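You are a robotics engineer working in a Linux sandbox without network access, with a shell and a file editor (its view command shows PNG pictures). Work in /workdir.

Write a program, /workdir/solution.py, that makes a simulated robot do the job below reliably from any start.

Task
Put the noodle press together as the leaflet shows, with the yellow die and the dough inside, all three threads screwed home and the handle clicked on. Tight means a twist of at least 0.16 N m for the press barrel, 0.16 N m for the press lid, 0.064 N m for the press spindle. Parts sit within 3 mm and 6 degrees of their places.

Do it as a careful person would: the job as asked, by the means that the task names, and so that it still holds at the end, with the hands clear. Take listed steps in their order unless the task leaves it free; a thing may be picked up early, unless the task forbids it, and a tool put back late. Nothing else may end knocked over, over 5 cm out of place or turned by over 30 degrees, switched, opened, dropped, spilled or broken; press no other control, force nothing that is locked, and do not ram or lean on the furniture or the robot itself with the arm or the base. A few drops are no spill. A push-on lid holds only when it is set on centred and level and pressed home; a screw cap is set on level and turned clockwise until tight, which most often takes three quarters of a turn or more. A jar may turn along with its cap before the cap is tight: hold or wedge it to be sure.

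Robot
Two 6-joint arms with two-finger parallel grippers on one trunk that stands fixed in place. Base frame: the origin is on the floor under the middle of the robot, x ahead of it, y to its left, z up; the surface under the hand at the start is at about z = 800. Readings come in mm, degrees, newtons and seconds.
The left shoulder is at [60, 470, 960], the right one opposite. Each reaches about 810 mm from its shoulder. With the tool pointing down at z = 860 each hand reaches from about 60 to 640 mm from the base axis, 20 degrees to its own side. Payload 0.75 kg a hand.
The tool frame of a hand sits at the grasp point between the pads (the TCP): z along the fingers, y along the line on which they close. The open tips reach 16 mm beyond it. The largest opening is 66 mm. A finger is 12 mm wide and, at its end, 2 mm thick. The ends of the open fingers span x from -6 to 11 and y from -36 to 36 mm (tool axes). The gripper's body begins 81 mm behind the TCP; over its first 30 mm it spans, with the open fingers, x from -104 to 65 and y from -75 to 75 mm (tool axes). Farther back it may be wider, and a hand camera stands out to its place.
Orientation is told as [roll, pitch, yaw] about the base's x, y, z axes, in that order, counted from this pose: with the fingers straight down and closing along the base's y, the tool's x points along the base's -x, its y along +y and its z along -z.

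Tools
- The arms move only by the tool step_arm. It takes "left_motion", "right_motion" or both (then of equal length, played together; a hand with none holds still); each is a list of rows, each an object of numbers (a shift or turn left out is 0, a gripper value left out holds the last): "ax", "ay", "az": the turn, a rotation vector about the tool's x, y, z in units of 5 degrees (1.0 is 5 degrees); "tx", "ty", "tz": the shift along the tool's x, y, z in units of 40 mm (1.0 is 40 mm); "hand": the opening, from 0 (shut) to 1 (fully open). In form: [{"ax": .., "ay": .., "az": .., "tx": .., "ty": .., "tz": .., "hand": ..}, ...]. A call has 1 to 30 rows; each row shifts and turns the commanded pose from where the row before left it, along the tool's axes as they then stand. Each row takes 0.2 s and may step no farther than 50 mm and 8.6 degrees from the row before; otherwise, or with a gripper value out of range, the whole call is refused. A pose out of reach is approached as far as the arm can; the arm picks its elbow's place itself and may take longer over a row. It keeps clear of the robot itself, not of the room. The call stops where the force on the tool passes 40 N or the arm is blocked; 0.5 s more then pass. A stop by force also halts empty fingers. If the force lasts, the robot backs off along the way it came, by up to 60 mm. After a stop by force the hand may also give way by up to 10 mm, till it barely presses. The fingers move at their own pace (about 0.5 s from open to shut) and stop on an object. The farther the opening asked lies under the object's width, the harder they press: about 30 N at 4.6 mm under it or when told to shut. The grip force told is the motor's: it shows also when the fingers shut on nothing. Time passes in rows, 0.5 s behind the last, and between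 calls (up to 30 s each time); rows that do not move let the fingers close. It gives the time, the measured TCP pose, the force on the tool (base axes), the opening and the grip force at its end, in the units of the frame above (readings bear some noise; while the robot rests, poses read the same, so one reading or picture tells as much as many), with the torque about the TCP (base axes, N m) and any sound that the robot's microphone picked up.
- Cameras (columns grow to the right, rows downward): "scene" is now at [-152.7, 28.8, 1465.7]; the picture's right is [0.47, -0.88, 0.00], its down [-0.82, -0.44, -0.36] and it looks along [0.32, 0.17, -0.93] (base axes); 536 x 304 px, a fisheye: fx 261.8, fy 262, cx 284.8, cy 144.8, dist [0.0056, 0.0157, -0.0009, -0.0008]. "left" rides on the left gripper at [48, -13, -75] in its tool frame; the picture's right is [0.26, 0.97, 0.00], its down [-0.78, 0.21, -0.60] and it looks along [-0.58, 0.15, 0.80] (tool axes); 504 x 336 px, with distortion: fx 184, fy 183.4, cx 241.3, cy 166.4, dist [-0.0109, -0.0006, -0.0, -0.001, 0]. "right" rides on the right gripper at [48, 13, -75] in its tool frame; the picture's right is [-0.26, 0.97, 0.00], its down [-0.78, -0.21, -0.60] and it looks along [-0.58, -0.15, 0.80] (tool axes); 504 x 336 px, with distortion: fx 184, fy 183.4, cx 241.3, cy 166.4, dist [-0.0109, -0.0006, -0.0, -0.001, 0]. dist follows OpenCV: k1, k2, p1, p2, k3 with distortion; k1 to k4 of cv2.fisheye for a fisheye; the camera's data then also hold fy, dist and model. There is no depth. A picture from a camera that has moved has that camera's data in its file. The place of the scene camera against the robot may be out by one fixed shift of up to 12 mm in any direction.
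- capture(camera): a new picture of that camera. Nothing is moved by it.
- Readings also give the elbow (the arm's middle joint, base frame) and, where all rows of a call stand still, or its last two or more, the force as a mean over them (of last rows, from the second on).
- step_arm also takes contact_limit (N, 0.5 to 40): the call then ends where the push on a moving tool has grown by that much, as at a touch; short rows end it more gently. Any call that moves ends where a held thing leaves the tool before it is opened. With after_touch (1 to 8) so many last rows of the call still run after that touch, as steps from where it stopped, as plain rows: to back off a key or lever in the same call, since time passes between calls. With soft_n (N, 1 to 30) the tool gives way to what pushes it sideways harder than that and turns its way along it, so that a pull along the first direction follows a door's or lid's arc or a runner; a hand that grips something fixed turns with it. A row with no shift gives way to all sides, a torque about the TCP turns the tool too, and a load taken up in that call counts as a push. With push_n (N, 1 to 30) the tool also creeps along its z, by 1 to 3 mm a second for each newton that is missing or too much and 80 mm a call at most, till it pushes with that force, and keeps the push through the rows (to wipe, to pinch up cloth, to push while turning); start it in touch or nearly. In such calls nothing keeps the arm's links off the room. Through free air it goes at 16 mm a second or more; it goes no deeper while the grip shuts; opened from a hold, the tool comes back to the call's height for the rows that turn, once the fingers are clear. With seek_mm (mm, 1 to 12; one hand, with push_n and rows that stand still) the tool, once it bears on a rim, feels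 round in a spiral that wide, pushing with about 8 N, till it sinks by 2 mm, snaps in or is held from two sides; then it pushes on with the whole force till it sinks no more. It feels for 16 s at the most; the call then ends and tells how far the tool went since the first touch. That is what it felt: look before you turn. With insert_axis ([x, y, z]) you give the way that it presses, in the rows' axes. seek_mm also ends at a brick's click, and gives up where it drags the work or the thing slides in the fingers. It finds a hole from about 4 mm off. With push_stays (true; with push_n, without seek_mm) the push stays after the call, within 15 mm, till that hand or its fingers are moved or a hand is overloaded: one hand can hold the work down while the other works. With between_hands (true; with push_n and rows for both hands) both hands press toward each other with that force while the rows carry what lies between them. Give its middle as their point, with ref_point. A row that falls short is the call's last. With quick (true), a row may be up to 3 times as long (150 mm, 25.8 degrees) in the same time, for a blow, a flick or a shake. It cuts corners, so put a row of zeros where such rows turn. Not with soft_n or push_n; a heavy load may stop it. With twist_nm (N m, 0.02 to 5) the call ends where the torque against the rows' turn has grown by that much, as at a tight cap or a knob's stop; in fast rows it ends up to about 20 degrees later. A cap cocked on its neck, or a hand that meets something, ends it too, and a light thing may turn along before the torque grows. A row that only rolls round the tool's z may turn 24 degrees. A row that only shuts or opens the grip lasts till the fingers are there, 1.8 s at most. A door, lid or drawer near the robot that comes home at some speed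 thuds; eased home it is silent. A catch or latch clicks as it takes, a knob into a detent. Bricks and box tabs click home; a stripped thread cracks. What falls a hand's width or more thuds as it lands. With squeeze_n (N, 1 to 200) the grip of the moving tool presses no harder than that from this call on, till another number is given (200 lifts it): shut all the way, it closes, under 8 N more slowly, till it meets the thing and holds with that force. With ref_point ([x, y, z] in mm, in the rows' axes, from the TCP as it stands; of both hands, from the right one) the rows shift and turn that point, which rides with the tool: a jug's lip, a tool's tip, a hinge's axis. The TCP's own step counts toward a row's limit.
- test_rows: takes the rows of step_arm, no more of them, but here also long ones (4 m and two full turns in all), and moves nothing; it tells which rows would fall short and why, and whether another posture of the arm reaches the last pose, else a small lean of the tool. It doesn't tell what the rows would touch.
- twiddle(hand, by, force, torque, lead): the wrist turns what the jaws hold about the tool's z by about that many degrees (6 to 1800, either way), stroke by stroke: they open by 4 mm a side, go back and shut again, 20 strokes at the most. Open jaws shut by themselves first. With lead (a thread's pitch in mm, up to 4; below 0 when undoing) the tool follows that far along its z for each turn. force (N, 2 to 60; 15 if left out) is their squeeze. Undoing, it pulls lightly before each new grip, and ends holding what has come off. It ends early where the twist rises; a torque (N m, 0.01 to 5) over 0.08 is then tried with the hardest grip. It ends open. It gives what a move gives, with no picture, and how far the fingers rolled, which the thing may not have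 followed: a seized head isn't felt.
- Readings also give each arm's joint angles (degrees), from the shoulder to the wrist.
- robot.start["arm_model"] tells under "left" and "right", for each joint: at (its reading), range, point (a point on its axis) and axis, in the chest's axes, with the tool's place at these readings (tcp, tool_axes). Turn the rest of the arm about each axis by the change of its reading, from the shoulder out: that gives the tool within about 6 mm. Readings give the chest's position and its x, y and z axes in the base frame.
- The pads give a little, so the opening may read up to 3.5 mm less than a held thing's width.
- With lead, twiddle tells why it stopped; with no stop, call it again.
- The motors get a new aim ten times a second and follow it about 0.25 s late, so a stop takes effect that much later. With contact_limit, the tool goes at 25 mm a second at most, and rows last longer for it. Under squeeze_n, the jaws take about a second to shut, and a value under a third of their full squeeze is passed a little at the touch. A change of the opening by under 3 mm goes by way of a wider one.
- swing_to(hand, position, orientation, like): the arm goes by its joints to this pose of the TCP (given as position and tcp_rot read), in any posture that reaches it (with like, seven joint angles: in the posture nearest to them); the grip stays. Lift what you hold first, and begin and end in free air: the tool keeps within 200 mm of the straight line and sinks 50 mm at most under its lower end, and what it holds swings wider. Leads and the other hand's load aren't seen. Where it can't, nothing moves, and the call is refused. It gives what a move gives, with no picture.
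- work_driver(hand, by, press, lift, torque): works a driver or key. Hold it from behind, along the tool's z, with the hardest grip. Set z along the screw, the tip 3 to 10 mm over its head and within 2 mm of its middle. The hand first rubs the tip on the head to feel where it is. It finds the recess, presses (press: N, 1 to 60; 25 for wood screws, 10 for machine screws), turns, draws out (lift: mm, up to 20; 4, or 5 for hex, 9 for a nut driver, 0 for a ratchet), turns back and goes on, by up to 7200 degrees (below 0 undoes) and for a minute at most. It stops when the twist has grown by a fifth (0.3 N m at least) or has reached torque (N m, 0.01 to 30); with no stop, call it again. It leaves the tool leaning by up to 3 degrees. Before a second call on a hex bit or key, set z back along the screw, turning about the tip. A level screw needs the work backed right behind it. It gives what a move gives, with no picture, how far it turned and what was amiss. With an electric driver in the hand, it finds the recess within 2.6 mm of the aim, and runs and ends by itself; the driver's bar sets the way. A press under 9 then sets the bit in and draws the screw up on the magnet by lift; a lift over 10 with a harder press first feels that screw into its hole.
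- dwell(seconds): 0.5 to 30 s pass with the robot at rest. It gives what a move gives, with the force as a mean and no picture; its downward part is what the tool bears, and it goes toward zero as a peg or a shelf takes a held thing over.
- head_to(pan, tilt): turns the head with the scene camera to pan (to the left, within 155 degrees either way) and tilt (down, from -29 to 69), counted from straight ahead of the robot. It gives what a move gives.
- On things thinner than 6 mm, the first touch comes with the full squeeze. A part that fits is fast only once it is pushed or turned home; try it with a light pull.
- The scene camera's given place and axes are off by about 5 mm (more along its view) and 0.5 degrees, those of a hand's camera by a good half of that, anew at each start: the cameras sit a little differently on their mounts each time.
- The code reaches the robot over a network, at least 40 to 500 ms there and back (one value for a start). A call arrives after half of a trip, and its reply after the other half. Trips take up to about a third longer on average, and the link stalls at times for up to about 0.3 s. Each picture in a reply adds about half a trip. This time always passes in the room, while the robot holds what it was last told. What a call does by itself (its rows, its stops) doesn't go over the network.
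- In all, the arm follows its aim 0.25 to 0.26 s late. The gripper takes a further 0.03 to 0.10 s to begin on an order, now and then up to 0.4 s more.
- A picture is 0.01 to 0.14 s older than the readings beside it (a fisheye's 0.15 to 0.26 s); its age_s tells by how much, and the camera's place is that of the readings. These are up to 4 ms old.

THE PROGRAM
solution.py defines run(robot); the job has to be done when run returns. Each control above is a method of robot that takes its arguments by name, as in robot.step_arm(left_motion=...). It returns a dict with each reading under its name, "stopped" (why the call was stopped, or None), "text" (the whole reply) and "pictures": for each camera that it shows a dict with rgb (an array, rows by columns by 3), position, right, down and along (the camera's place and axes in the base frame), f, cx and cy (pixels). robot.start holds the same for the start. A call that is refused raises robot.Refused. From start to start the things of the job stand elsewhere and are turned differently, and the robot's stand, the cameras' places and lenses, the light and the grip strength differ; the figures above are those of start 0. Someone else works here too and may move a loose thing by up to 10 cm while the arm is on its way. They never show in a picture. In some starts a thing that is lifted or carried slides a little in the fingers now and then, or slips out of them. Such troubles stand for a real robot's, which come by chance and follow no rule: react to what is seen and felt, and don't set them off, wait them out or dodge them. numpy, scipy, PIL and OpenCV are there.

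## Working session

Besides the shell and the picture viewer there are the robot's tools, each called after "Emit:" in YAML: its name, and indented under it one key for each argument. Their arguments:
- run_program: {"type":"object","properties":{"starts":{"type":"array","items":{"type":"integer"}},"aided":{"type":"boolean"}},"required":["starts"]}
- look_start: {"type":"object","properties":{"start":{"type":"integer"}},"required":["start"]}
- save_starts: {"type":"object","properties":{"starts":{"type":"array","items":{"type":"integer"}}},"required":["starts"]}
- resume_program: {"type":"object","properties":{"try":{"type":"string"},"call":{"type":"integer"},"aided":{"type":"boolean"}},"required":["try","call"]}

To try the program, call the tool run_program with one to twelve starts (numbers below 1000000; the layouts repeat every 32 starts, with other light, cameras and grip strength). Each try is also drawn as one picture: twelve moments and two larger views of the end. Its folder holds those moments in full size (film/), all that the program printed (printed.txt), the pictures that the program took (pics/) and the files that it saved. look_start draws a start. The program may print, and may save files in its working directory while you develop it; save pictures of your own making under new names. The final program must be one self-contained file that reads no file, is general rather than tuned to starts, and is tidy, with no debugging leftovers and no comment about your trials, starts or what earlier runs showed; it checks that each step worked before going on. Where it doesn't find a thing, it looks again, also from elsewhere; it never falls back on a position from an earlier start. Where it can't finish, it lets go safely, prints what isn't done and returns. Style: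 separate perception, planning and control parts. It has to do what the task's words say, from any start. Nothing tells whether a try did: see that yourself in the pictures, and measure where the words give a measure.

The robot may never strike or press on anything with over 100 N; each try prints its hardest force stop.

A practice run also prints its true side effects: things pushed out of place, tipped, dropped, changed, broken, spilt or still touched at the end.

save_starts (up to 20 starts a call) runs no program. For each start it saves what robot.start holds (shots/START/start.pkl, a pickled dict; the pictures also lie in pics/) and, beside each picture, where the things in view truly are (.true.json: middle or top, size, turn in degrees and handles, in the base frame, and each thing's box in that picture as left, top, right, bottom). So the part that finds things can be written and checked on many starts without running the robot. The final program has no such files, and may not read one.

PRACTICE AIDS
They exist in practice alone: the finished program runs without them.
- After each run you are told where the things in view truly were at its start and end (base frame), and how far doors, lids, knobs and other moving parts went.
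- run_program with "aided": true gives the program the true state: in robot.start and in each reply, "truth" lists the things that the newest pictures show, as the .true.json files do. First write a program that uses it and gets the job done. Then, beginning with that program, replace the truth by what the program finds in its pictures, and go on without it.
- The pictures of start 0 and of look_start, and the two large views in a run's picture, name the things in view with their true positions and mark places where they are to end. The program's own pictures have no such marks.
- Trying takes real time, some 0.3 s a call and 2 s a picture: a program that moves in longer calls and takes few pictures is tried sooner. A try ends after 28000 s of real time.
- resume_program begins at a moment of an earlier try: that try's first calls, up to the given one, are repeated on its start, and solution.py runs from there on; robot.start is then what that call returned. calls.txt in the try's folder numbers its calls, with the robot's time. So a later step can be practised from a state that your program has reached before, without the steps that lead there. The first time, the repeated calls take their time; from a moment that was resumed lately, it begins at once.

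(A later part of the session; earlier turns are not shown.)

```bash
cd /workdir && ls && wc -l src/*.py && cat src/g_job.py
```

```text
dev
pics
runs
shots
solution.py
src
src_024
src_025
src_028
src_030
src_031
src_032
src_033
start0
   281 src/a_geometry.py
   249 src/b_models.py
   499 src/c_vision.py
   205 src/d_scene.py
   480 src/e_planning.py
   422 src/f_control.py
   392 src/g_job.py
  2528 total


# ======================================================================================
# The job
# ======================================================================================

CROSS = np.array([(1, 0), (-1, 0), (0, 1), (0, -1)])


class Job:
    """Goes through the leaflet, checks each step, and tries it again if it failed."""
    ATTEMPTS = 9

    def __init__(self, robot):
        self.robot, self.body = robot, Body(robot)
        self.scene, self.calibration = self.body.scene, self.body.calibration
        self.planner = Planner(self.scene, {side: hand.reach for side, hand in self.body.hands.items()})
        self.done = []
        self.troubled = False

    def work(self):
        if self.attempt("survey", self.body.survey):
            for step in STEPS:
                if not self.attempt(step.part.name, self.carry_out, step):
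                    break
                self.done.append(step)
        self.attempt("clearing the hands", self.let_go)

    def attempt(self, name, action, *arguments):
        """Tries an action till it works; whatever goes wrong, the hands back off before anything else is done."""
        for _ in range(self.ATTEMPTS):
            try:
                if self.troubled:
                    self.troubled = False
                    self.recover()
                action(*arguments)
                return True
            except Exception as trouble:
                print(f"{name}: {trouble}")
                self.troubled = True
        return False

    def recover(self):
        """Notes what was lost from the hands and backs them off."""
        reply = self.robot.dwell(seconds=0.5)
        for side in sorted(self.body.out):
            hand = self.body.hands[side]
            hand.read(reply)
            if hand.load and hand.opening < 3:
                part, where = hand.load.part, hand.tool @ hand.load.pose
                self.scene.places[part], hand.load = shift(z=COUNTER - part.lowest(where)) @ where, None
            if hand.load:
                hand.withdraw(30 * Z)
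            else:
                hand.withdraw(-30 * hand.tool[:3, 2])
                hand.open_to(MAX_OPENING)

    def let_go(self):
        hand = self.body.busy_hand()
        if hand.load:
            self.put_down(hand)
        self.body.park()

    def carry_out(self, step):
        hand = self.body.busy_hand()
        if step.part not in self.scene.fitted:
            if not hand.load:
                self.make_room(step)
                hand = self.fetch(step)
                if step.part in (DIE, LID, SPINDLE):        # the last chance before a thread; the part may have been in the way
                    self.make_room(step, gain=4)
            self.set_on(step, self.body.hand(hand.side))
        self.check_seat(step, hand)
        if step.thread:
            self.screw(step)
        if step.part is HANDLE and not any(hand.snapped for hand in self.body.hands.values()):
            self.click(step)

    # ---- fetching ----

    def fetch(self, step):
        """Gets a part into a hand that can set it on, if need be by way of a better place on the counter."""
        part, searched = step.part, False
        for _ in range(7):
            if part not in self.scene.places:
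                self.body.search(part)
            hand = self.body.hand("left" if part.middle(self.scene.places[part])[1] > -20 else "right")
            views = self.body.inspect(hand, part)
            if not views:
                continue
            cost, grasp, direct = self.planner.fetching(step)
            if cost > 9 and not searched:
                self.body.search(part)
                searched = True
            elif grasp is None:
                self.planner.stuck.add(part)
                raise Trouble("there is no way to grasp it")
            else:
                hand = self.body.hand(grasp.side)
                self.pick(hand, part, grasp, views)
                if direct:
                    return hand
                self.put_down(hand)
        raise Trouble("it does not get into the hand as it should")

    def pick(self, hand, part, grasp, views):
        screens = self.scene.things(part)
        hand.open_to(grasp.opening)
        self.body.reach(hand, grasp.tool @ shift(z=-self.planner.standoff(grasp)))
        view = hand.look()
        near = refine([view], part.solids, grasp.where, (6, 6, 6, 2, 2, 2), (6, 4, 3, 2, 1, 0.8), screens)
        if near.score < part.sure:
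            raise Trouble("it is no longer where it was")
        fit = refine(views + [view], part.solids, near.pose, (5, 5, 5, 4, 4, 4), (3, 2, 1.5, 1, 0.8), screens, slack=3)
        grasp.where = levelled(part, fit.pose)
        if not hand.approach(grasp.tool, 4.5 if tilt(grasp.where) < 60 else 6):
            self.planner.blocked.append(grasp.tool)
            raise Trouble("the fingers met something on the way to it")
        self.close_on(hand, grasp)
        held = inv(hand.tool) @ grasp.where
        hand.load = Load(part, shift(y=-(held @ grasp.grip.tool @ PINCH)[1, 3]) @ held, grasp.grip.width, grasp.where)
        del self.scene.places[part]
        hand.withdraw(50 * Z)
        self.check_load(hand, hand.look())

    def close_on(self, hand, grasp):
        hand.open_to(0)
        if not -5 < hand.opening - grasp.grip.width < 3:
            self.planner.blocked.append(grasp.tool)
            hand.open_to(grasp.opening)
            raise Trouble("the fingers did not close on it as they should")

    def check_load(self, hand, view):
        """Makes sure that the part is still in the hand, and sees how it sits there."""
        if hand.opening < 3:
            raise Trouble("it slipped out of the fingers")
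        fit = refit_held(view, hand.load.part, hand.tool, hand.load.pose, self.scene.things())
        if fit.score > 0.25:
            hand.load.pose = fit.pose

    def release(self, hand):
        hand.open_to(hand.load.width + 6)
        hand.load = None
        hand.withdraw(-STANDOFF * hand.tool[:3, 2])

    def put_down(self, hand):
        load = hand.load
        where = self.planner.resting_place(hand.side, load)
        self.body.reach(hand, shift(z=30) @ where @ inv(load.pose))
        self.check_load(hand, hand.look())
        self.planner.relayed.append((load.part, where[:3, 3]))
        if self.lower(hand, where, 12, -26) < -18:
            raise Trouble("there is nothing to put it down on")
        self.scene.places[load.part] = hand.tool @ load.pose
        self.release(hand)

    def lower(self, hand, where, free, end, within=np.inf):
        """Brings the held part down till it touches, from free to end above a pose, centred over it to within that much.

        Gives how high above that pose it ends.
        """
        def miss():
            return (hand.tool @ hand.load.pose - where)[:3, 3]

        def tool(height):
            return pose(where[:3, 2] * height) @ where @ inv(hand.load.pose)

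        for _ in range(4):
            hand.slide(tool(free), 6)
            if norm(np.cross(miss(), where[:3, 2])) < within:
                break
        hand.feel(tool(end), -where[:3, 2], 4)
        if hand.opening < 3:
            raise Trouble("it slipped out of the fingers")
        return miss()[2]

    # ---- setting on ----

    def sight(self, hand, refit=True):
        """Looks at the press, and at the part in the hand if there is one; gives the press's fit."""
        view = hand.look()
        self.calibration.loosen_stand(0.7, 0.3)
        if hand.load and refit:
            self.check_load(hand, view)
        return self.body.sight_press(hand, view)

    def come_to(self, hand, tool_at):
        """Brings the hand to tool_at(the press's pose), by way of a good look at the press; gives that pose."""
        tool = tool_at(self.scene.stand)
        for outlook in islice(self.planner.outlooks(hand.side, tool, hand.opening, hand.load), 3):
            if self.body.go(hand, hand.reach.joints(outlook)) and (press := self.sight(hand)).score:
                if not np.allclose(outlook, tool):
                    self.body.reach(hand, tool_at(press.pose))
                    press = self.sight(hand)
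                return press.pose
        self.body.find_stand()
        raise Trouble("the press is not where it was")

    def line_up(self, step, hand):
        """Holds the part over the press; gives the press's pose and the part's turn against it."""
        load = hand.load
        for _ in range(3):
            stand, held = self.scene.stand, load.pose
            _, where = self.planner.setting_on(hand.side, step, inv(held), load.width)
            if where is None:
                self.put_down(hand)
                raise Trouble("it cannot be set on the way it is held")
            spin = pose(rotation=inv(stand) @ where)
            seat = self.come_to(hand, lambda press: press @ shift(z=step.hover) @ spin @ inv(load.pose))
            if norm(seat[:3, 3] - stand[:3, 3]) < 12 and angle_between(held[:3, 2], load.pose[:3, 2]) < 8:
                hand.slide(seat @ shift(z=step.rim + 9) @ spin @ inv(load.pose), 8, rest=1)
                return self.sight(hand, refit=not step.inside).pose, spin
        raise Trouble("it does not line up with the press")

    def set_on(self, step, hand):
        seat, spin = self.line_up(step, hand)
        if not (self.find_hole if step.shallow else self.insert)(step, hand, seat, spin):
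            hand.load.refusals += 1
            if hand.load.refusals > 1:      # it may sit otherwise in the fingers than it looks
                hand.withdraw(30 * Z)
                self.put_down(hand)
            raise Trouble("it does not go on")
        self.scene.fitted[step.part] = shift(z=step.rest) @ spin
        self.release(hand)

    def probe(self, step, hand, target, aim, end):
        """Lowers the part by touch, aimed ahead of and beside a pose; gives the press's pose and the part's on it."""
        sideways = unit(hand.tool[:3, 1] * [1, 1, 0])
        self.lower(hand, pose(aim[0] * np.cross(sideways, Z) + aim[1] * sideways) @ target, step.rim + 4, end, 0.9)
        return self.seen_on(step, hand)

    def seen_on(self, step, hand):
        seat = self.sight(hand, refit=not step.inside).pose
        return seat, inv(seat) @ hand.tool @ hand.load.pose

    def insert(self, step, hand, seat, spin):
        """If the part lands on the rim, it is aimed anew, then a little beside, and at last it feels round."""
        lowest = self.planner.lowest_level(step, seat @ spin, inv(hand.load.pose), hand.load.width)
        for attempt, aim in enumerate([(0, 0)] * 2 + (2.5 * CROSS).tolist() + [None, (0, 0)]):
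            if aim is None:
                hand.press(4, seek_mm=6)
                seat, where = self.seen_on(step, hand)
            else:
                seat, where = self.probe(step, hand, seat @ spin, aim, lowest - 6 * (lowest <= step.rest))
            if step.has_gone_on(where, attempt):
                if step.inside and where[2, 3] < lowest - 1.5:
                    hand.withdraw((lowest - where[2, 3]) * Z)
                return True
        return False

    def find_hole(self, step, hand, seat, spin):
        """For a part that goes on too little to see it: it has to get lower than on the rim, which is felt first."""
        def level(q):
            return (self.calibration.tool(hand.side, q) @ PINCH)[2, 3]

        on_rim, depth = None, step.rim - step.rest
        for attempt, aim in enumerate([(0, 0)] * 2 + (1.6 * CROSS).tolist() + [(0, 0)] + (3 * CROSS).tolist()):
            if on_rim is None:
                seat, _ = self.probe(step, hand, seat @ spin, (0, 8), step.rest - 7)
                on_rim = hand.touch
            seat, where = self.probe(step, hand, seat @ spin, aim, step.rest - 7)
            drop = level(on_rim) - level(hand.touch)
            if drop > max(0.75 * depth - 0.2 * attempt, 1.6) and norm(where[:2, 3]) < 5 and where[2, 3] > step.rest - 5.5:
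                return True
            on_rim = hand.touch if drop < 0.8 else None
        return False

    def measure(self, step, hand):
        """The fit of a part on the press, in the stand's frame; if it looks amiss, it is looked at from elsewhere."""
        target, views = apply(self.scene.stand, (step.rim + step.part.height / 3) * Z), []
        for distance in (0, 170, 220):
            view = self.body.view(hand, target, distance, 15 if step.inside else 50, views[1:]) if distance else hand.look()
            if view is not None:
                views.append(view)
                self.calibration.loosen_stand(0.7, 0.5)
                fit = self.scene.find_on_press(step, view, self.body.sight_press(hand, view).pose)
                if step.holds(fit):
                    break
        return fit

    def check_seat(self, step, hand):
        """Makes sure that a part sits centred and upright on the press; gives its level."""
        fit = self.measure(step, hand)
        if not step.holds(fit):
            self.scene.places[step.part] = self.scene.stand @ fit.pose
            del self.scene.fitted[step.part]
            raise Trouble("it does not sit right on the press")
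        self.scene.fitted[step.part] = shift(z=fit.pose[2, 3]) @ turn(Z, heading(fit.pose[:3, 0]))
        return fit.pose[2, 3]

    # ---- fastening ----

    def screw(self, step):
        """Runs a part down its thread till it binds and tightens it slowly; it has to be home by then."""
        part, thread, hand = step.part, step.thread, self.body.hand("left")
        sunk = self.scene.fitted[part][2, 3] < step.home + 3
        bound = self.turn(step, hand, part.grips[0], 8.4, thread.binding)
        if part is BARREL and sunk and not bound:       # only its wrong end slips over the thread
            self.scene.places[part] = part.upended(self.scene.stand @ self.scene.fitted.pop(part))
            raise Trouble("it is upside down")
        if not (bound and self.turn(step, hand, thread.wrench, 1, thread.tight)):
            raise Trouble("it does not get tight")
        fit = self.measure(step, hand)
        if (fit.pose if step.holds(fit) else self.scene.fitted[part])[2, 3] > step.home + 2.5:
            raise Trouble("it binds before it is home")
        self.scene.fitted[part] = shift(z=step.home)
        self.scene.fast.append(part)

    def turn(self, step, hand, grip, pace, twist):
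        """Turns a part stroke by stroke, at pace degrees a row; True if it met that twist."""
        grasp = self.planner.turning(step.part, grip)
        if grasp is None:
            raise Trouble("the hand does not get over it to turn it")
        self.reach_round(hand, grasp)
        for _ in range(10):
            self.centre(step, hand, grasp)
            self.close_on(hand, grasp)
            hand.bear_down(2)
            turned = hand.roll(30 * pace, pace, step.thread.pitch, twist_nm=twist)
            bound = "torque" in str(hand.reply["stopped"])
            hand.open_to(grasp.opening)
            grasp.where = shift(z=-step.thread.pitch * turned / 360) @ grasp.where
            self.scene.fitted[step.part] = shift(z=np.clip(grasp.where[2, 3] - COUNTER, step.home, step.rest))
            if bound:
                break
            hand.roll(-turned)
        hand.withdraw(STANDOFF * Z)
        self.calibration.loosen_stand(1.5, 1.5)
        return bound

    def centre(self, step, hand, grasp):
        """Brings the open fingers evenly round a part on its thread."""
        grasp.where = self.scene.track(step.part, hand.look(), grasp.where)
        if grasp.where is None:
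            raise Trouble("it is not between the fingers")
        for _ in range(3):
            if norm(offset(grasp.tool, hand.tool)[:3] / [1, 1, 2]) > 1:
                hand.slide(grasp.tool, 4)

    def click(self, step):
        top = self.scene.stand @ shift(z=self.scene.fitted[HANDLE][2, 3] + HANDLE.height)
        _, (side, tool) = self.planner.pressing(top)
        hand, on_stand = self.body.hand(side), inv(self.scene.stand) @ tool
        hand.open_to(0)
        tool = self.come_to(hand, lambda press: shift(z=25) @ press @ on_stand) @ on_stand
        hand.slide(shift(z=8) @ tool, 8)
        hand.slide(shift(z=-4) @ tool, 4, contact_limit=4)
        for force in (10, 18, 28):
            hand.press(force, rows=8)
            if hand.snapped:
                break
        hand.withdraw(35 * Z)
        hand.open_to(MAX_OPENING)
        if self.check_seat(step, hand) > step.home + 2:
            raise Trouble("it has not clicked on")

    def make_room(self, step, gain=1.5):
        """Slides the press with a free hand to where the arms work clearly better on it, or off a part that it covers."""
        handhold = BARREL if BARREL in self.scene.fast else STAND
        sides = [side for side, hand in self.body.hands.items() if not hand.load]
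        for _ in range(2):
            if step.part is BARREL or not (plan := self.planner.dragging(handhold, sides, gain)):
                break
            grasp, way = plan
            hand = self.body.hand(grasp.side)
            self.reach_round(hand, grasp)
            self.close_on(hand, grasp)
            self.calibration.set_stand(pose(hand.drag(way)) @ self.scene.stand, 5, 4)
            hand.open_to(grasp.opening)
            hand.withdraw(-STANDOFF * hand.tool[:3, 2])
            if not self.sight(hand).score:
                self.body.calibrate(hand)

    def reach_round(self, hand, grasp):
        """Brings the open fingers round a part of the press."""
        on_stand = inv(self.scene.stand) @ grasp.where

        def poised(press):
            grasp.where = press @ on_stand
            return grasp.tool @ shift(z=-self.planner.standoff(grasp))

        hand.open_to(grasp.opening)
        grasp.where = self.come_to(hand, poised) @ on_stand
        if not hand.approach(grasp.tool):
            raise Trouble("the fingers met something on the way to it")


def run(robot):
    job = Job(robot)
    job.work()
    missing = [step.part.name for step in STEPS if step not in job.done]
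    print("Not done: " + ", ".join(missing) if missing else "The press is put together.")
```

```bash
cd /workdir && cat src/b_models.py && cat src/d_scene.py
```

```text
# ======================================================================================
# Models of the things and of the robot
# ======================================================================================

COUNTER = 800.0
BOARD = 10.0        # the thickness of the boards
DOWN = pose(rotation=np.diag([-1.0, 1.0, -1.0]))
PINCH = shift(1, 0, 11)     # where the fingertips bear, in the tool's frame
SIDEWAYS = pose(rotation=np.array([Y, Z, X]).T)
LEG = [(-72, 0), (72, 0), (72, 8), (30, 62), (-30, 62), (-72, 8)]


@dataclass(frozen=True, eq=False)
class Grip:
    """A way to hold a part: the tool's pose in the part's frame, and the width between the fingers."""
    tool: np.ndarray
    width: float
    cost: float


def grips(height, width, leans, rise=0.0, frame=np.eye(4), cost=0.0):
    """Grips across the axis at a height, the tool leaning from the axis.

    A leaning grip sits higher by rise, and its tips reach past the axis so that the part cannot squirt out.
    """
    past = min(width / 9, (width - 22) / 4)
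    return [Grip(frame @ shift(np.sign(lean) * past * ramp(abs(lean), 0, 45), 0, height + rise * ramp(abs(lean), 0, 45))
                 @ turn(Y, -lean) @ DOWN @ inv(PINCH), width, cost + abs(lean) / 90 + 0.4 * (lean < 0)) for lean in leans]


@dataclass(frozen=True, eq=False)
class Part:
    """A thing on the counter. It stands on z = 0; a part of the press has its axis along z, the way it goes in."""
    name: str
    solids: list
    sure: float             # the score from which a fit to the pictures is believed
    tilts: tuple = (0,)     # at which it may come to rest
    turns: float = 0.0      # the range of turns about its axis that look different
    grips: list = ()        # the first is the plain one from above

    @cached_property
    def skin(self):
        return np.vstack([solid.skin(max(7, solid.ball[1] / 8)) for solid in self.solids])

    @cached_property
    def height(self):
        return self.skin[:, 2].max()

    def middle(self, where):
        return apply(where, Z * self.height / 2)

    def upended(self, where):
        return where @ shift(z=self.height) @ turn(X, 180)

    def lowest(self, where):
        return apply(where, self.skin)[:, 2].min()

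    def resting(self, tilted, bearing=0.0):
        """The pose in which it rests on z = 0 with its middle over the origin."""
        where = turn(Z, bearing) @ turn(X, tilted) @ shift(z=-self.height / 2)
        return shift(z=-self.lowest(where)) @ where

    @cached_property
    def postures(self):
        """Resting poses, close enough together to find any other from."""
        radius = np.linalg.norm(self.skin - Z * self.height / 2, axis=1).max()
        found = []
        for angle in self.tilts:
            span = 360 if angle % 180 else self.turns
            count = np.radians(span) * radius / 9 * (1 if self.turns else np.sin(np.radians(angle)))
            bearings = np.linspace(-span / 2, span / 2, max(1, round(count)), endpoint=False)
            found += [self.resting(angle, bearing) for bearing in bearings]
        return found


LEANS = (0, 15, 30, 40, 50, 60, -15, -30, -45)
STEEP = (75, 90, -60, -90)
BACKWARDS = (110, 125, 140, -115, -135)

STAND = Part("stand", [Solid("red", 62, 70, polygon=rounded_rectangle(85, 40, 12)),
                       Solid("red", 69.6, 83.6, polygon=LEG, frame=SIDEWAYS, ribs=True),
                       Solid("red", -83.6, -69.6, polygon=LEG, frame=SIDEWAYS, ribs=True),
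                       Solid("steel", 70, 82, 21.7, bore=16.1)],
             0.55, turns=180, grips=grips(79.5, 43.4, (0, 15, 30), rise=3))
PLATE_RIM = STAND.solids[0].edges(np.zeros(3), 25)[0]
DIE = Part("die", [Solid("yellow", 0, 6.8, 15.2), Solid("yellow", 6.8, 15.5, 22, fillet=0.2)],
           0.55, (0, 24, 90, 156, 180), grips=grips(14.5, 44, LEANS) + grips(12, 44, STEEP + BACKWARDS))
BARREL = Part("barrel", [Solid("steel", 0, 89, 25.5, bore=22.6), Solid("steel", 89, 100.3, 25.5, bore=22.6)],
              0.5, (0, 12, 90), grips=grips(78, 51.2, LEANS[:6] + STEEP, rise=-14) + grips(36, 51.2, BACKWARDS)
              + grips(78, 51.2, LEANS[6:], rise=-14, cost=2))       # with these the camera looks into the bore
DOUGH = Part("dough", [Solid("beige", 0, 49.3, 20.4, fillet=2.7)],
             0.45, (0, 22, 48, 70, 90), grips=grips(43, 41, LEANS + STEEP, rise=-4))
PISTON = Part("piston", [Solid("black", 0, 10.7, 22.3, fillet=0.2), Solid("black", 10.7, 23, 11.3, fillet=0.5)],
              0.4, (0, 21, 90, 138, 180),
              grips=grips(20, 22, LEANS, rise=2.5) + grips(7, 44, STEEP + BACKWARDS + (45, -45), cost=1))
LID = Part("lid", [Solid("red", 0, 17.3, 29.1), Solid("red", 17.3, 31.6, 12.6, bore=6.7), Solid("red", 0, 1, 25.6)],
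           0.45, (0, 15, 90, 140, 180),
           grips=grips(27.5, 26, LEANS, rise=3) + grips(10, 59.2, STEEP + BACKWARDS + (45, -45), cost=1))
SPINDLE = Part("spindle", [Solid("steel", 0, 63, 5.8), Solid("steel", 63, 78.5, 12.5), Solid("steel", 78.5, 92, 4.9)],
               0.36, (0, 84), grips=grips(69, 26, (0, 15, 30, -7, -50, 45, 60) + STEEP + BACKWARDS, rise=1.5)
               + grips(69, 26, (-15, -30, -40), rise=1.5, cost=3))     # with these the collar hides the foot from the camera
HANDLE = Part("handle", [Solid("black", 0, 31.6, 11.8, fillet=0.5),
                         Solid("brown", -56.5, 56.5, 7.8, frame=shift(z=24) @ SIDEWAYS, fillet=3.5)],
              0.38, (0, 90, 180), turns=180,
              grips=grips(20, 24, LEANS + BACKWARDS, rise=2) + [
                  grip for roll, flip in product((-35, 35, -90, 90, -145, 145, 180), (0, 180))
                  for grip in grips(2, 16, (0, 30), frame=shift(26, 0, 24) @ turn(X, roll) @ turn(Z, flip), cost=1.5)])
PARTS = (DIE, LID, HANDLE, BARREL, DOUGH, PISTON, SPINDLE)      # the plainest to see first

LEAFLET = Part("leaflet", [Solid("white", -210, 210, polygon=face, frame=turn(Z, -90) @ SIDEWAYS, ribs=True)
                           for face in (rectangle(-96, 96, 0, 1), [(-96, 0), (-95, 0), (39, 265), (38, 265)])],
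               0.4, turns=30)
HOLDER = Part("holder", [Solid("white", 0, 30, 12, bore=6)], 0.3)


@dataclass(frozen=True)
class Thread:
    """How a part is screwed on."""
    pitch: float
    binding: float          # the twist (N m) at which running it down ends
    tight: float            # the twist to which it is then tightened
    wrench: Grip            # the grip for that


@dataclass(frozen=True)
class Step:
    """A step of the leaflet. Levels are those of the part's foot over the counter."""
    part: Part
    rim: float              # where it may first touch the press
    rest: float             # where it rests once it is set on
    home: float             # where it ends
    leeway: float           # by how much it may be higher than rest and still count as set on
    thread: Thread = None

    @property
    def inside(self):
        """Whether the part goes into the barrel."""
        return self.rim - self.rest > 20

    @property
    def hover(self):
        """The level at which it is lined up; a part that goes inside is hard to tell from the barrel's mouth near it."""
        return self.rim + (36 if self.inside else 20)

    @property
    def shallow(self):
        """Whether it goes on too little for the camera to tell."""
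        return self.rim - self.rest < 4

    def has_gone_on(self, where, attempt):
        """Whether a part in the hand may be let go at that pose on the press; the fingers may keep it from going all the way."""
        wedged = attempt > 1 and not self.inside and norm(where[:2, 3]) < 1.3 and where[2, 3] < self.rim - 0.7
        return wedged or where[2, 3] < self.rest + self.leeway

    def holds(self, fit):
        """Whether a fit in the stand's frame shows the part set on: centred, upright and low enough."""
        least, lean = (0.4, 4.2) if self.thread else (0.25, 8)
        return (fit.score > least and norm(self.part.middle(fit.pose)[:2]) < 4 and tilt(fit.pose) < lean
                and self.home - 5 < fit.pose[2, 3] < self.rest + min(self.leeway, 5) + 1)


STEPS = (Step(DIE, 82, 76, 76, 3),
         Step(BARREL, 92, 79, 70, 4, Thread(3, 0.22, 0.35, BARREL.grips[0])),
         Step(DOUGH, 170, 92, 92, 60),
         Step(PISTON, 170, 142, 142, 20),
         Step(LID, 170, 167, 158, 3, Thread(3, 0.18, 0.35, grips(10, 59.2, [0])[0])),
         Step(SPINDLE, 189, 187, 167, 4.5, Thread(5, 0.1, 0.16, SPINDLE.grips[0])),
         Step(HANDLE, 259, 248, 245, 5))
HANDHOLDS = {STAND: STAND.grips, BARREL: grips(28, 51.2, (0, 15, 30, 45, 60), frame=shift(z=70))}      # for sliding the press

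MAX_OPENING = 66.0

# One finger in the tool's frame, with y counted from its inner face, and the rest of the gripper.
FINGER = [Hull([(8, 0.3, 17.5), (-2, 0.1, 17), (8, 2.3, 16), (-2, 2.3, 16), (17, 24, -30), (18, 4, -30),
                (-26, 6.5, -50), (-22, 22, -50), (17, 30, -50), (18, 6, -50)]),
          Hull([(17, 4, -30), (17, 24, -30), (25, 5, -39), (25, 25, -39), (29, 6, -47), (29, 26, -47),
                (29, 6, -56), (29, 26, -56), (24, 8, -80), (24, 30, -80), (-25, 6.5, -50), (-22, 26, -50),
                (-18, 10, -80), (-18, 30, -80)])]
PALM = [box(-32, 30, -75, 75, -115, -78), box(-108, -32, -24, 24, -148, -90), box(30, 68, -28, 28, -115, -70),
        box(-30, 45, -35, 35, -215, -115)]
# The three edges of a finger that its camera sees against the room.
FINGER_EDGES = [((6.0, 0.4, 17.5), (0.1, 0.2, 17.0), 6), ((-3.4, 0.5, 12.8), (-18.7, 4.7, -30.0), 24),
                ((8.6, 1.9, 14.9), (12.4, 12.5, -6.1), 16)]
BASE_FRONT = 182.0
TRUNK = [box(-300, 125, -560, 560, 700, 900), box(-300, BASE_FRONT, -620, 620, 700, 815)]
MIRROR = np.diag([1.0, -1.0, 1.0, 1.0])


def fingers(opening):
    one = placed(FINGER, shift(y=max(opening, 0) / 2))
    return one + placed(one, MIRROR)


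class Arm:
    """Kinematics of one arm as its motors tell them."""

    def __init__(self, side, start):
        model = start["arm_model"][side]
        points = np.array(model["point"]) + start["chest position"]
        self.shoulder, elbow, wrist = points[1], points[3], points[5]
        self.upper, self.fore = norm(elbow - self.shoulder), norm(wrist - elbow)
        self.hand = norm(np.array(model["tcp"]) + start["chest position"] - wrist)
        self.mirror = np.sign(model["axis"][0][2])
        forward = rot(Z * self.mirror * model["at"][0])[:, 0]
        upper = elbow - self.shoulder
        self.crank = np.degrees(np.arctan2(upper @ forward, upper[2])) - model["at"][1]
        self.low, self.high = np.delete(np.array(model["range"]), 2, axis=0).T

    def links(self, q):
        """The elbow, the wrist and the tool's pose."""
        base = rot(Z * self.mirror * q[0])
        elbow = self.shoulder + base @ rot(Y * (q[1] + self.crank))[:, 2] * self.upper
        fore = base @ rot(Y * (q[1] + q[2]))
        wrist = elbow + fore[:, 2] * self.fore
        tool = fore @ rot(Z * self.mirror * q[3]) @ rot(Y * q[4]) @ rot(Z * self.mirror * q[5])
        return elbow, wrist, pose(wrist + tool[:, 2] * self.hand, tool)

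    def forward(self, q):
        return self.links(q)[2]

    def inverse(self, tool):
        """Joint angles with the elbow up and the forearm least rolled; None beyond the arm's length."""
        wrist = tool[:3, 3] - tool[:3, 2] * self.hand - self.shoulder
        span = norm(wrist)
        if not 120 < span < self.upper + self.fore - 0.5:
            return None
        base = heading(wrist)
        raised = np.degrees(np.arccos((self.upper ** 2 + span ** 2 - self.fore ** 2) / (2 * self.upper * span)))
        bent = np.degrees(np.arccos((span ** 2 - self.upper ** 2 - self.fore ** 2) / (2 * self.upper * self.fore)))
        shoulder, elbow = angle_between(wrist, Z) - raised - self.crank, bent + self.crank
        rest = (rot(Z * base) @ rot(Y * (shoulder + elbow))).T @ tool[:3, :3]
        roll, pitch, spin = heading(rest[:, 2]), angle_between(rest[:, 2], Z), heading([-rest[2, 0], rest[2, 1]])
        if abs(roll) > 90 and pitch < 60:
            roll, pitch, spin = wrap(roll + 180), -pitch, wrap(spin + 180)
        return np.array([self.mirror * base, shoulder, elbow, self.mirror * roll, pitch, self.mirror * spin])

    def room(self, q):
        """How far the joints are from their ends and the elbow from being stretched."""
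        return min((q - self.low).min(), (self.high - q).min(), q[2] - self.crank - 12)

    def loads(self, q):
        """Rough torques of the arm's weight on the shoulder and the elbow (N m)."""
        elbow, wrist, tool = self.links(q)
        ahead = rot(Z * self.mirror * q[0])[:, 0]
        masses = np.array([0.8, 0.8, 0.9]) * 9.81e-3
        levers = np.array([(self.shoulder + elbow) / 2, (elbow + wrist) / 2, wrist + 80 * tool[:3, 2]]) @ ahead
        return np.array([masses @ (levers - self.shoulder @ ahead), masses[1:] @ (levers[1:] - elbow @ ahead)])


# ======================================================================================
# Perception: what stands where
# ======================================================================================

def tiles(xs, ys, step, level=COUNTER + BOARD / 2):
    """The middles of the squares that cover a stretch of the counter."""
    return [np.array([x, y, level]) for x in np.arange(*xs, step) + step / 2 for y in np.arange(*ys, step) + step / 2]


def find_large(view, part, centres, reach, screens=()):
    """The best fit of a large upright thing in a single view."""
    fits = [refine([view], part.solids, fit.pose, (15, 15, 5, 0.7, 0.7, 5), (6, 4, 3, 2, 1, 0.8), screens)
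            for fit in distinct(part, search(view, part, centres, reach, screens), 3, 1)]
    return max(fits, key=lambda fit: fit.score, default=Fit(np.eye(4)))


def levelled(part, where):
    """A pose made truly upright if it is nearly so."""
    return about(apply(where, Z * 0.8 * part.height), swing(where[:3, 2], Z)) @ where if tilt(where) < 5.5 else where


def settled(part, where):
    """A fitted pose made level, and upright for the parts whose ends look much alike."""
    return levelled(part, part.upended(where) if part in (BARREL, DOUGH) and tilt(where) > 110 else where)


def refit_held(view, part, tool, held, screens):
    """The fit of a part between the fingers, where it may have slid or swung; its pose is in the tool's frame."""
    solids, fits = placed(part.solids, inv(PINCH) @ held), []
    for slid in [np.eye(4)] + [shift(z=down) @ turn(Y, swung) for down in (0, 7) for swung in (0, -14, 14, -32, 32)][1:]:
        fits.append(refine([view], solids, tool @ PINCH @ slid, (2.5, 0.6, 2.5, 1.5, 4, 1.5), (3, 2, 1.5, 1, 0.8), screens))
        if fits[0].score > part.sure + 0.1:
            break
    best = max(fits, key=lambda fit: fit.merit * (1 if fit is fits[0] else 0.7))
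    return Fit(inv(tool) @ best.pose @ inv(PINCH) @ held, best.score, best.share)


class Ground:
    """A map of the counter from the hands' views: where it is bare or plain, and where its front edge runs."""
    CELL = 4.0
    XS, YS = np.arange(132, 780, CELL), np.arange(-520, 760, CELL)

    def __init__(self, views, screens, stand):
        self.cells = np.stack(np.meshgrid(self.XS, self.YS, [COUNTER + 3], indexing="ij"), -1)[:, :, 0]
        lights, edges = [], []
        for view in views:
            light, uv = blur(view.rgb.max(2).astype(np.float32), 0.7), view.project(self.cells)
            hidden = (sample(view.covered(view.screens + screens), uv) > 0) | ((uv < 0) | (uv > view.size - 1)).any(-1)
            hidden |= (self.cells - view.eye) @ view.camera[:3, 2] < 20
            lights.append(np.ma.array(sample(light / np.percentile(light, 97), uv), mask=hidden))
            steep = np.linalg.norm(np.dstack(gradients(blur(view.lab, 0.7))), axis=2)
            edges.append(np.ma.array(cv2.dilate(sample(steep, uv), np.ones((3, 3))), mask=hidden))
        lights = np.ma.stack(lights)
        middling = np.ma.median(lights, 0)
        known = np.float32(~np.ma.getmaskarray(middling))
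        filled = np.where(known, middling.filled(0), (blur(middling.filled(0) * known, 4) + 1e-3) / (blur(known, 4) + 1e-3))
        self.bright = cv2.morphologyEx(np.uint8(filled > 0.5), cv2.MORPH_OPEN, np.ones((3, 3)))

        darkening = np.ma.log((lights[:, :-2] + 0.05) / (lights[:, 2:] + 0.05))[:, :, np.abs(self.YS - 100) < 400]
        ahead = self.XS[1:-1]
        darkening = np.ma.median(np.ma.hstack(darkening), 1).filled(0) * (BASE_FRONT + 10 < ahead) * (ahead < stand[0, 3] - 50)
        self.edge = ahead[darkening.argmax()] if darkening.max() > 0.15 else BASE_FRONT + 10
        self.bright[self.XS < self.edge + 8] = 0
        self.plain = np.ma.median(np.ma.stack(edges), 0).filled(np.inf) < 5

    def renew(self, later):
        """Takes over from a later map what has become plain."""
        self.bright[later.plain] = later.bright[later.plain]
        self.plain |= later.plain

    @property
    def rooms(self):
        return self._extents(self.bright == 0) - self._extents(self.bright)

    def _extents(self, mask):
        """For each cell, how far the mask reaches round it."""
        return self.CELL * cv2.distanceTransform(np.pad(np.uint8(mask), 1), cv2.DIST_L2, 5)[1:-1, 1:-1]

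    def level_spots(self, radius):
        """Places on the counter or on a board that are plain that far round."""
        ahead = self.cells[..., 0]
        spots = np.dstack([self.cells[..., :2], COUNTER + BOARD * self.bright])
        wanted = (self._extents(self.plain) > radius) & (ahead > max(self.edge + 35, BASE_FRONT + 60)) & (ahead < self.edge + 360)
        return spots[::3, ::3][wanted[::3, ::3]]

    def _at(self, image, points):
        return image[tuple(np.clip(np.round((points[..., k] - steps[0]) / self.CELL).astype(int), 0, len(steps) - 1)
                           for k, steps in enumerate((self.XS, self.YS)))]

    def room(self, points, overhang=0.0):
        """How far the bare counter reaches round the points; below zero on a board or over the edge."""
        return np.minimum(self._at(self.rooms, points), points[..., 0] - self.edge + overhang)

    def floor(self, points, part, where):
        """The height of the floor under the points, judged by a part that rests on it or on a board."""
        on_board = self._at(self.bright, apply(where, part.skin)).mean() > 0.6 and not 8 < tilt(where) < 70
        return part.lowest(where) + BOARD * self._at(self.bright, points) * (not on_board)


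class Scene:
    """What is known of the things on the counter."""
    DOUBT = 0.04        # a thing seen from afar may score that much less

    def __init__(self, calibration):
        self.calibration = calibration
        self.places = {}        # loose things: their poses
        self.fitted = {}        # parts on the press: their poses in the stand's frame
        self.fast = []          # those of them that are screwed home
        self.misses = []        # parts that a close look did not find, and where
        self.ground = None

    @property
    def stand(self):
        return self.calibration.stand()

    def landmark(self):
        """The stand and what is fast on it, in the stand's frame."""
        return STAND.solids + [solid for part in self.fast for solid in placed(part.solids, self.fitted[part])]

    def others(self, *without):
        """The solids of all things but the landmark."""
        poses = {**self.places, **{part: self.stand @ where for part, where in self.fitted.items() if part not in self.fast}}
        return [solid for part, where in poses.items() if part not in without for solid in placed(part.solids, where)]

    def things(self, *without):
        return placed(self.landmark(), self.stand) + self.others(*without)

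    def obstacles(self, *without):
        """What to keep clear of on the way: the things, what lies low on the counter, and what stands at its back."""
        if self.ground is None:
            return self.things(*without) + [box(0, 1500, -1500, 1500, 0, COUNTER + 112)]
        return self.things(*without) + [box(0, 1500, -1500, 1500, 0, COUNTER + 28),
                                        box(self.ground.edge + 470, 1500, -1500, 1500, 0, COUNTER + 300)]

    def find_press(self, view, carried):
        """The fit of the landmark in a view; the search widens till it is found."""
        stand, landmark, screens, fits = self.stand, self.landmark(), self.others() + carried, []
        for guess in (lambda: stand, lambda: search_stand(view, STAND.solids, stand, 36),
                      lambda: find_large(view, STAND, [stand[:3, 3]], 120, carried).pose):
            where = guess()
            fits.append(refine([view], landmark, where @ turn(Z, 180 * (where[:3, 0] @ stand[:3, 0] < 0)), screens=screens))
            if fits[-1].score > STAND.sure + 0.15:
                break
        return max(fits, key=lambda fit: fit.score)

    def track(self, part, view, where):
        """Where a part that is being screwed on stands now, or None."""
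        screens = placed(self.landmark(), self.stand)
        fit = refine([view], part.solids, where, (4, 4, 3, 0.7, 0.7, 10), (5, 3, 2, 1.5, 1, 0.8), screens)
        return pose(levelled(part, fit.pose)[:3, 3], where) if fit.score > 0.3 else None

    def find_on_press(self, step, view, seat):
        """The fit of a part that was set on, in the stand's frame; seat is the stand's pose in that view."""
        part, spin = step.part, pose(rotation=self.fitted[step.part])
        screens = placed(self.landmark(), seat) + self.others(*self.fitted)
        levels = [step.home] if step.inside else np.linspace(step.home, step.rim, int((step.rim - step.home) / 7) + 2)
        fits = [refine([view], part.solids, seat @ shift(z=level) @ spin, (1.5, 1.5, 4, 3, 3, 10), (3, 2, 1.5, 1, 0.8), screens)
                for level in levels]
        best = max(fits, key=lambda fit: fit.score)
        return Fit(inv(seat) @ best.pose, best.score, best.share)

    def take_stock(self, parts, searched, views):
        for part in parts:
            fit = self.find(part, searched, views)
            if fit.score > part.sure - self.DOUBT:
                self.places[part] = settled(part, fit.pose)

    def find(self, part, searched, views):
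        """Looks for a part all over the counter: the searched views name places, and all views judge them."""
        screens, tried, best = self.things(part), [], Fit(np.eye(4))
        for view in searched:
            size = 180 if view.fisheye else 120
            centres = tiles((self.ground.edge - 10, self.ground.edge + 440), (-460, 660), size) + [apply(self.stand, 70 * Z)]
            centres = np.array(centres)[view.shows(np.array(centres)) | view.fisheye]
            fits = search(view, part, centres, size / 2, screens) if len(centres) else []
            first = len(tried)
            for fit in fits:
                middle = part.middle(fit.pose)
                if len(tried) >= first + (5 if view.fisheye else 3) or fit.score < 0.4 * fits[0].score:
                    break
                if self.missed(part, fit.pose) or any(norm(middle - other) < 40 for other in tried):
                    continue
                tried.append(middle)
                seeing = witnesses(part, fit.pose, views, screens)
                if len(seeing) > 1:
                    fit = examine(part, seeing, np.r_[middle[:2], part.lowest(fit.pose)], 30, screens, slack=3)
                    if fit.score > best.score and self.possible(part, fit.pose) and not self.missed(part, fit.pose):
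                        best = fit
                    if best.score > part.sure + 0.12:
                        return best
            if best.score > part.sure - self.DOUBT:
                break
        return best

    def missed(self, part, where):
        """Whether close looks have twice failed to find the part there."""
        return sum(other is part and norm((part.middle(where) - place)[:2]) < 30 for other, place in self.misses) > 1

    def possible(self, part, where):
        """Whether the part could be there: not sunk into the counter or into another thing, and not in the air."""
        middle, height = part.middle(where)[None], part.lowest(where) - COUNTER
        on_stand = (np.abs(apply(inv(self.stand), middle)[0, :2]) < [90, 48]).all()
        return -16 < height < (300 if on_stand else 38) and all(solid.distance(middle)[0] > 0 for solid in self.things(part))
```

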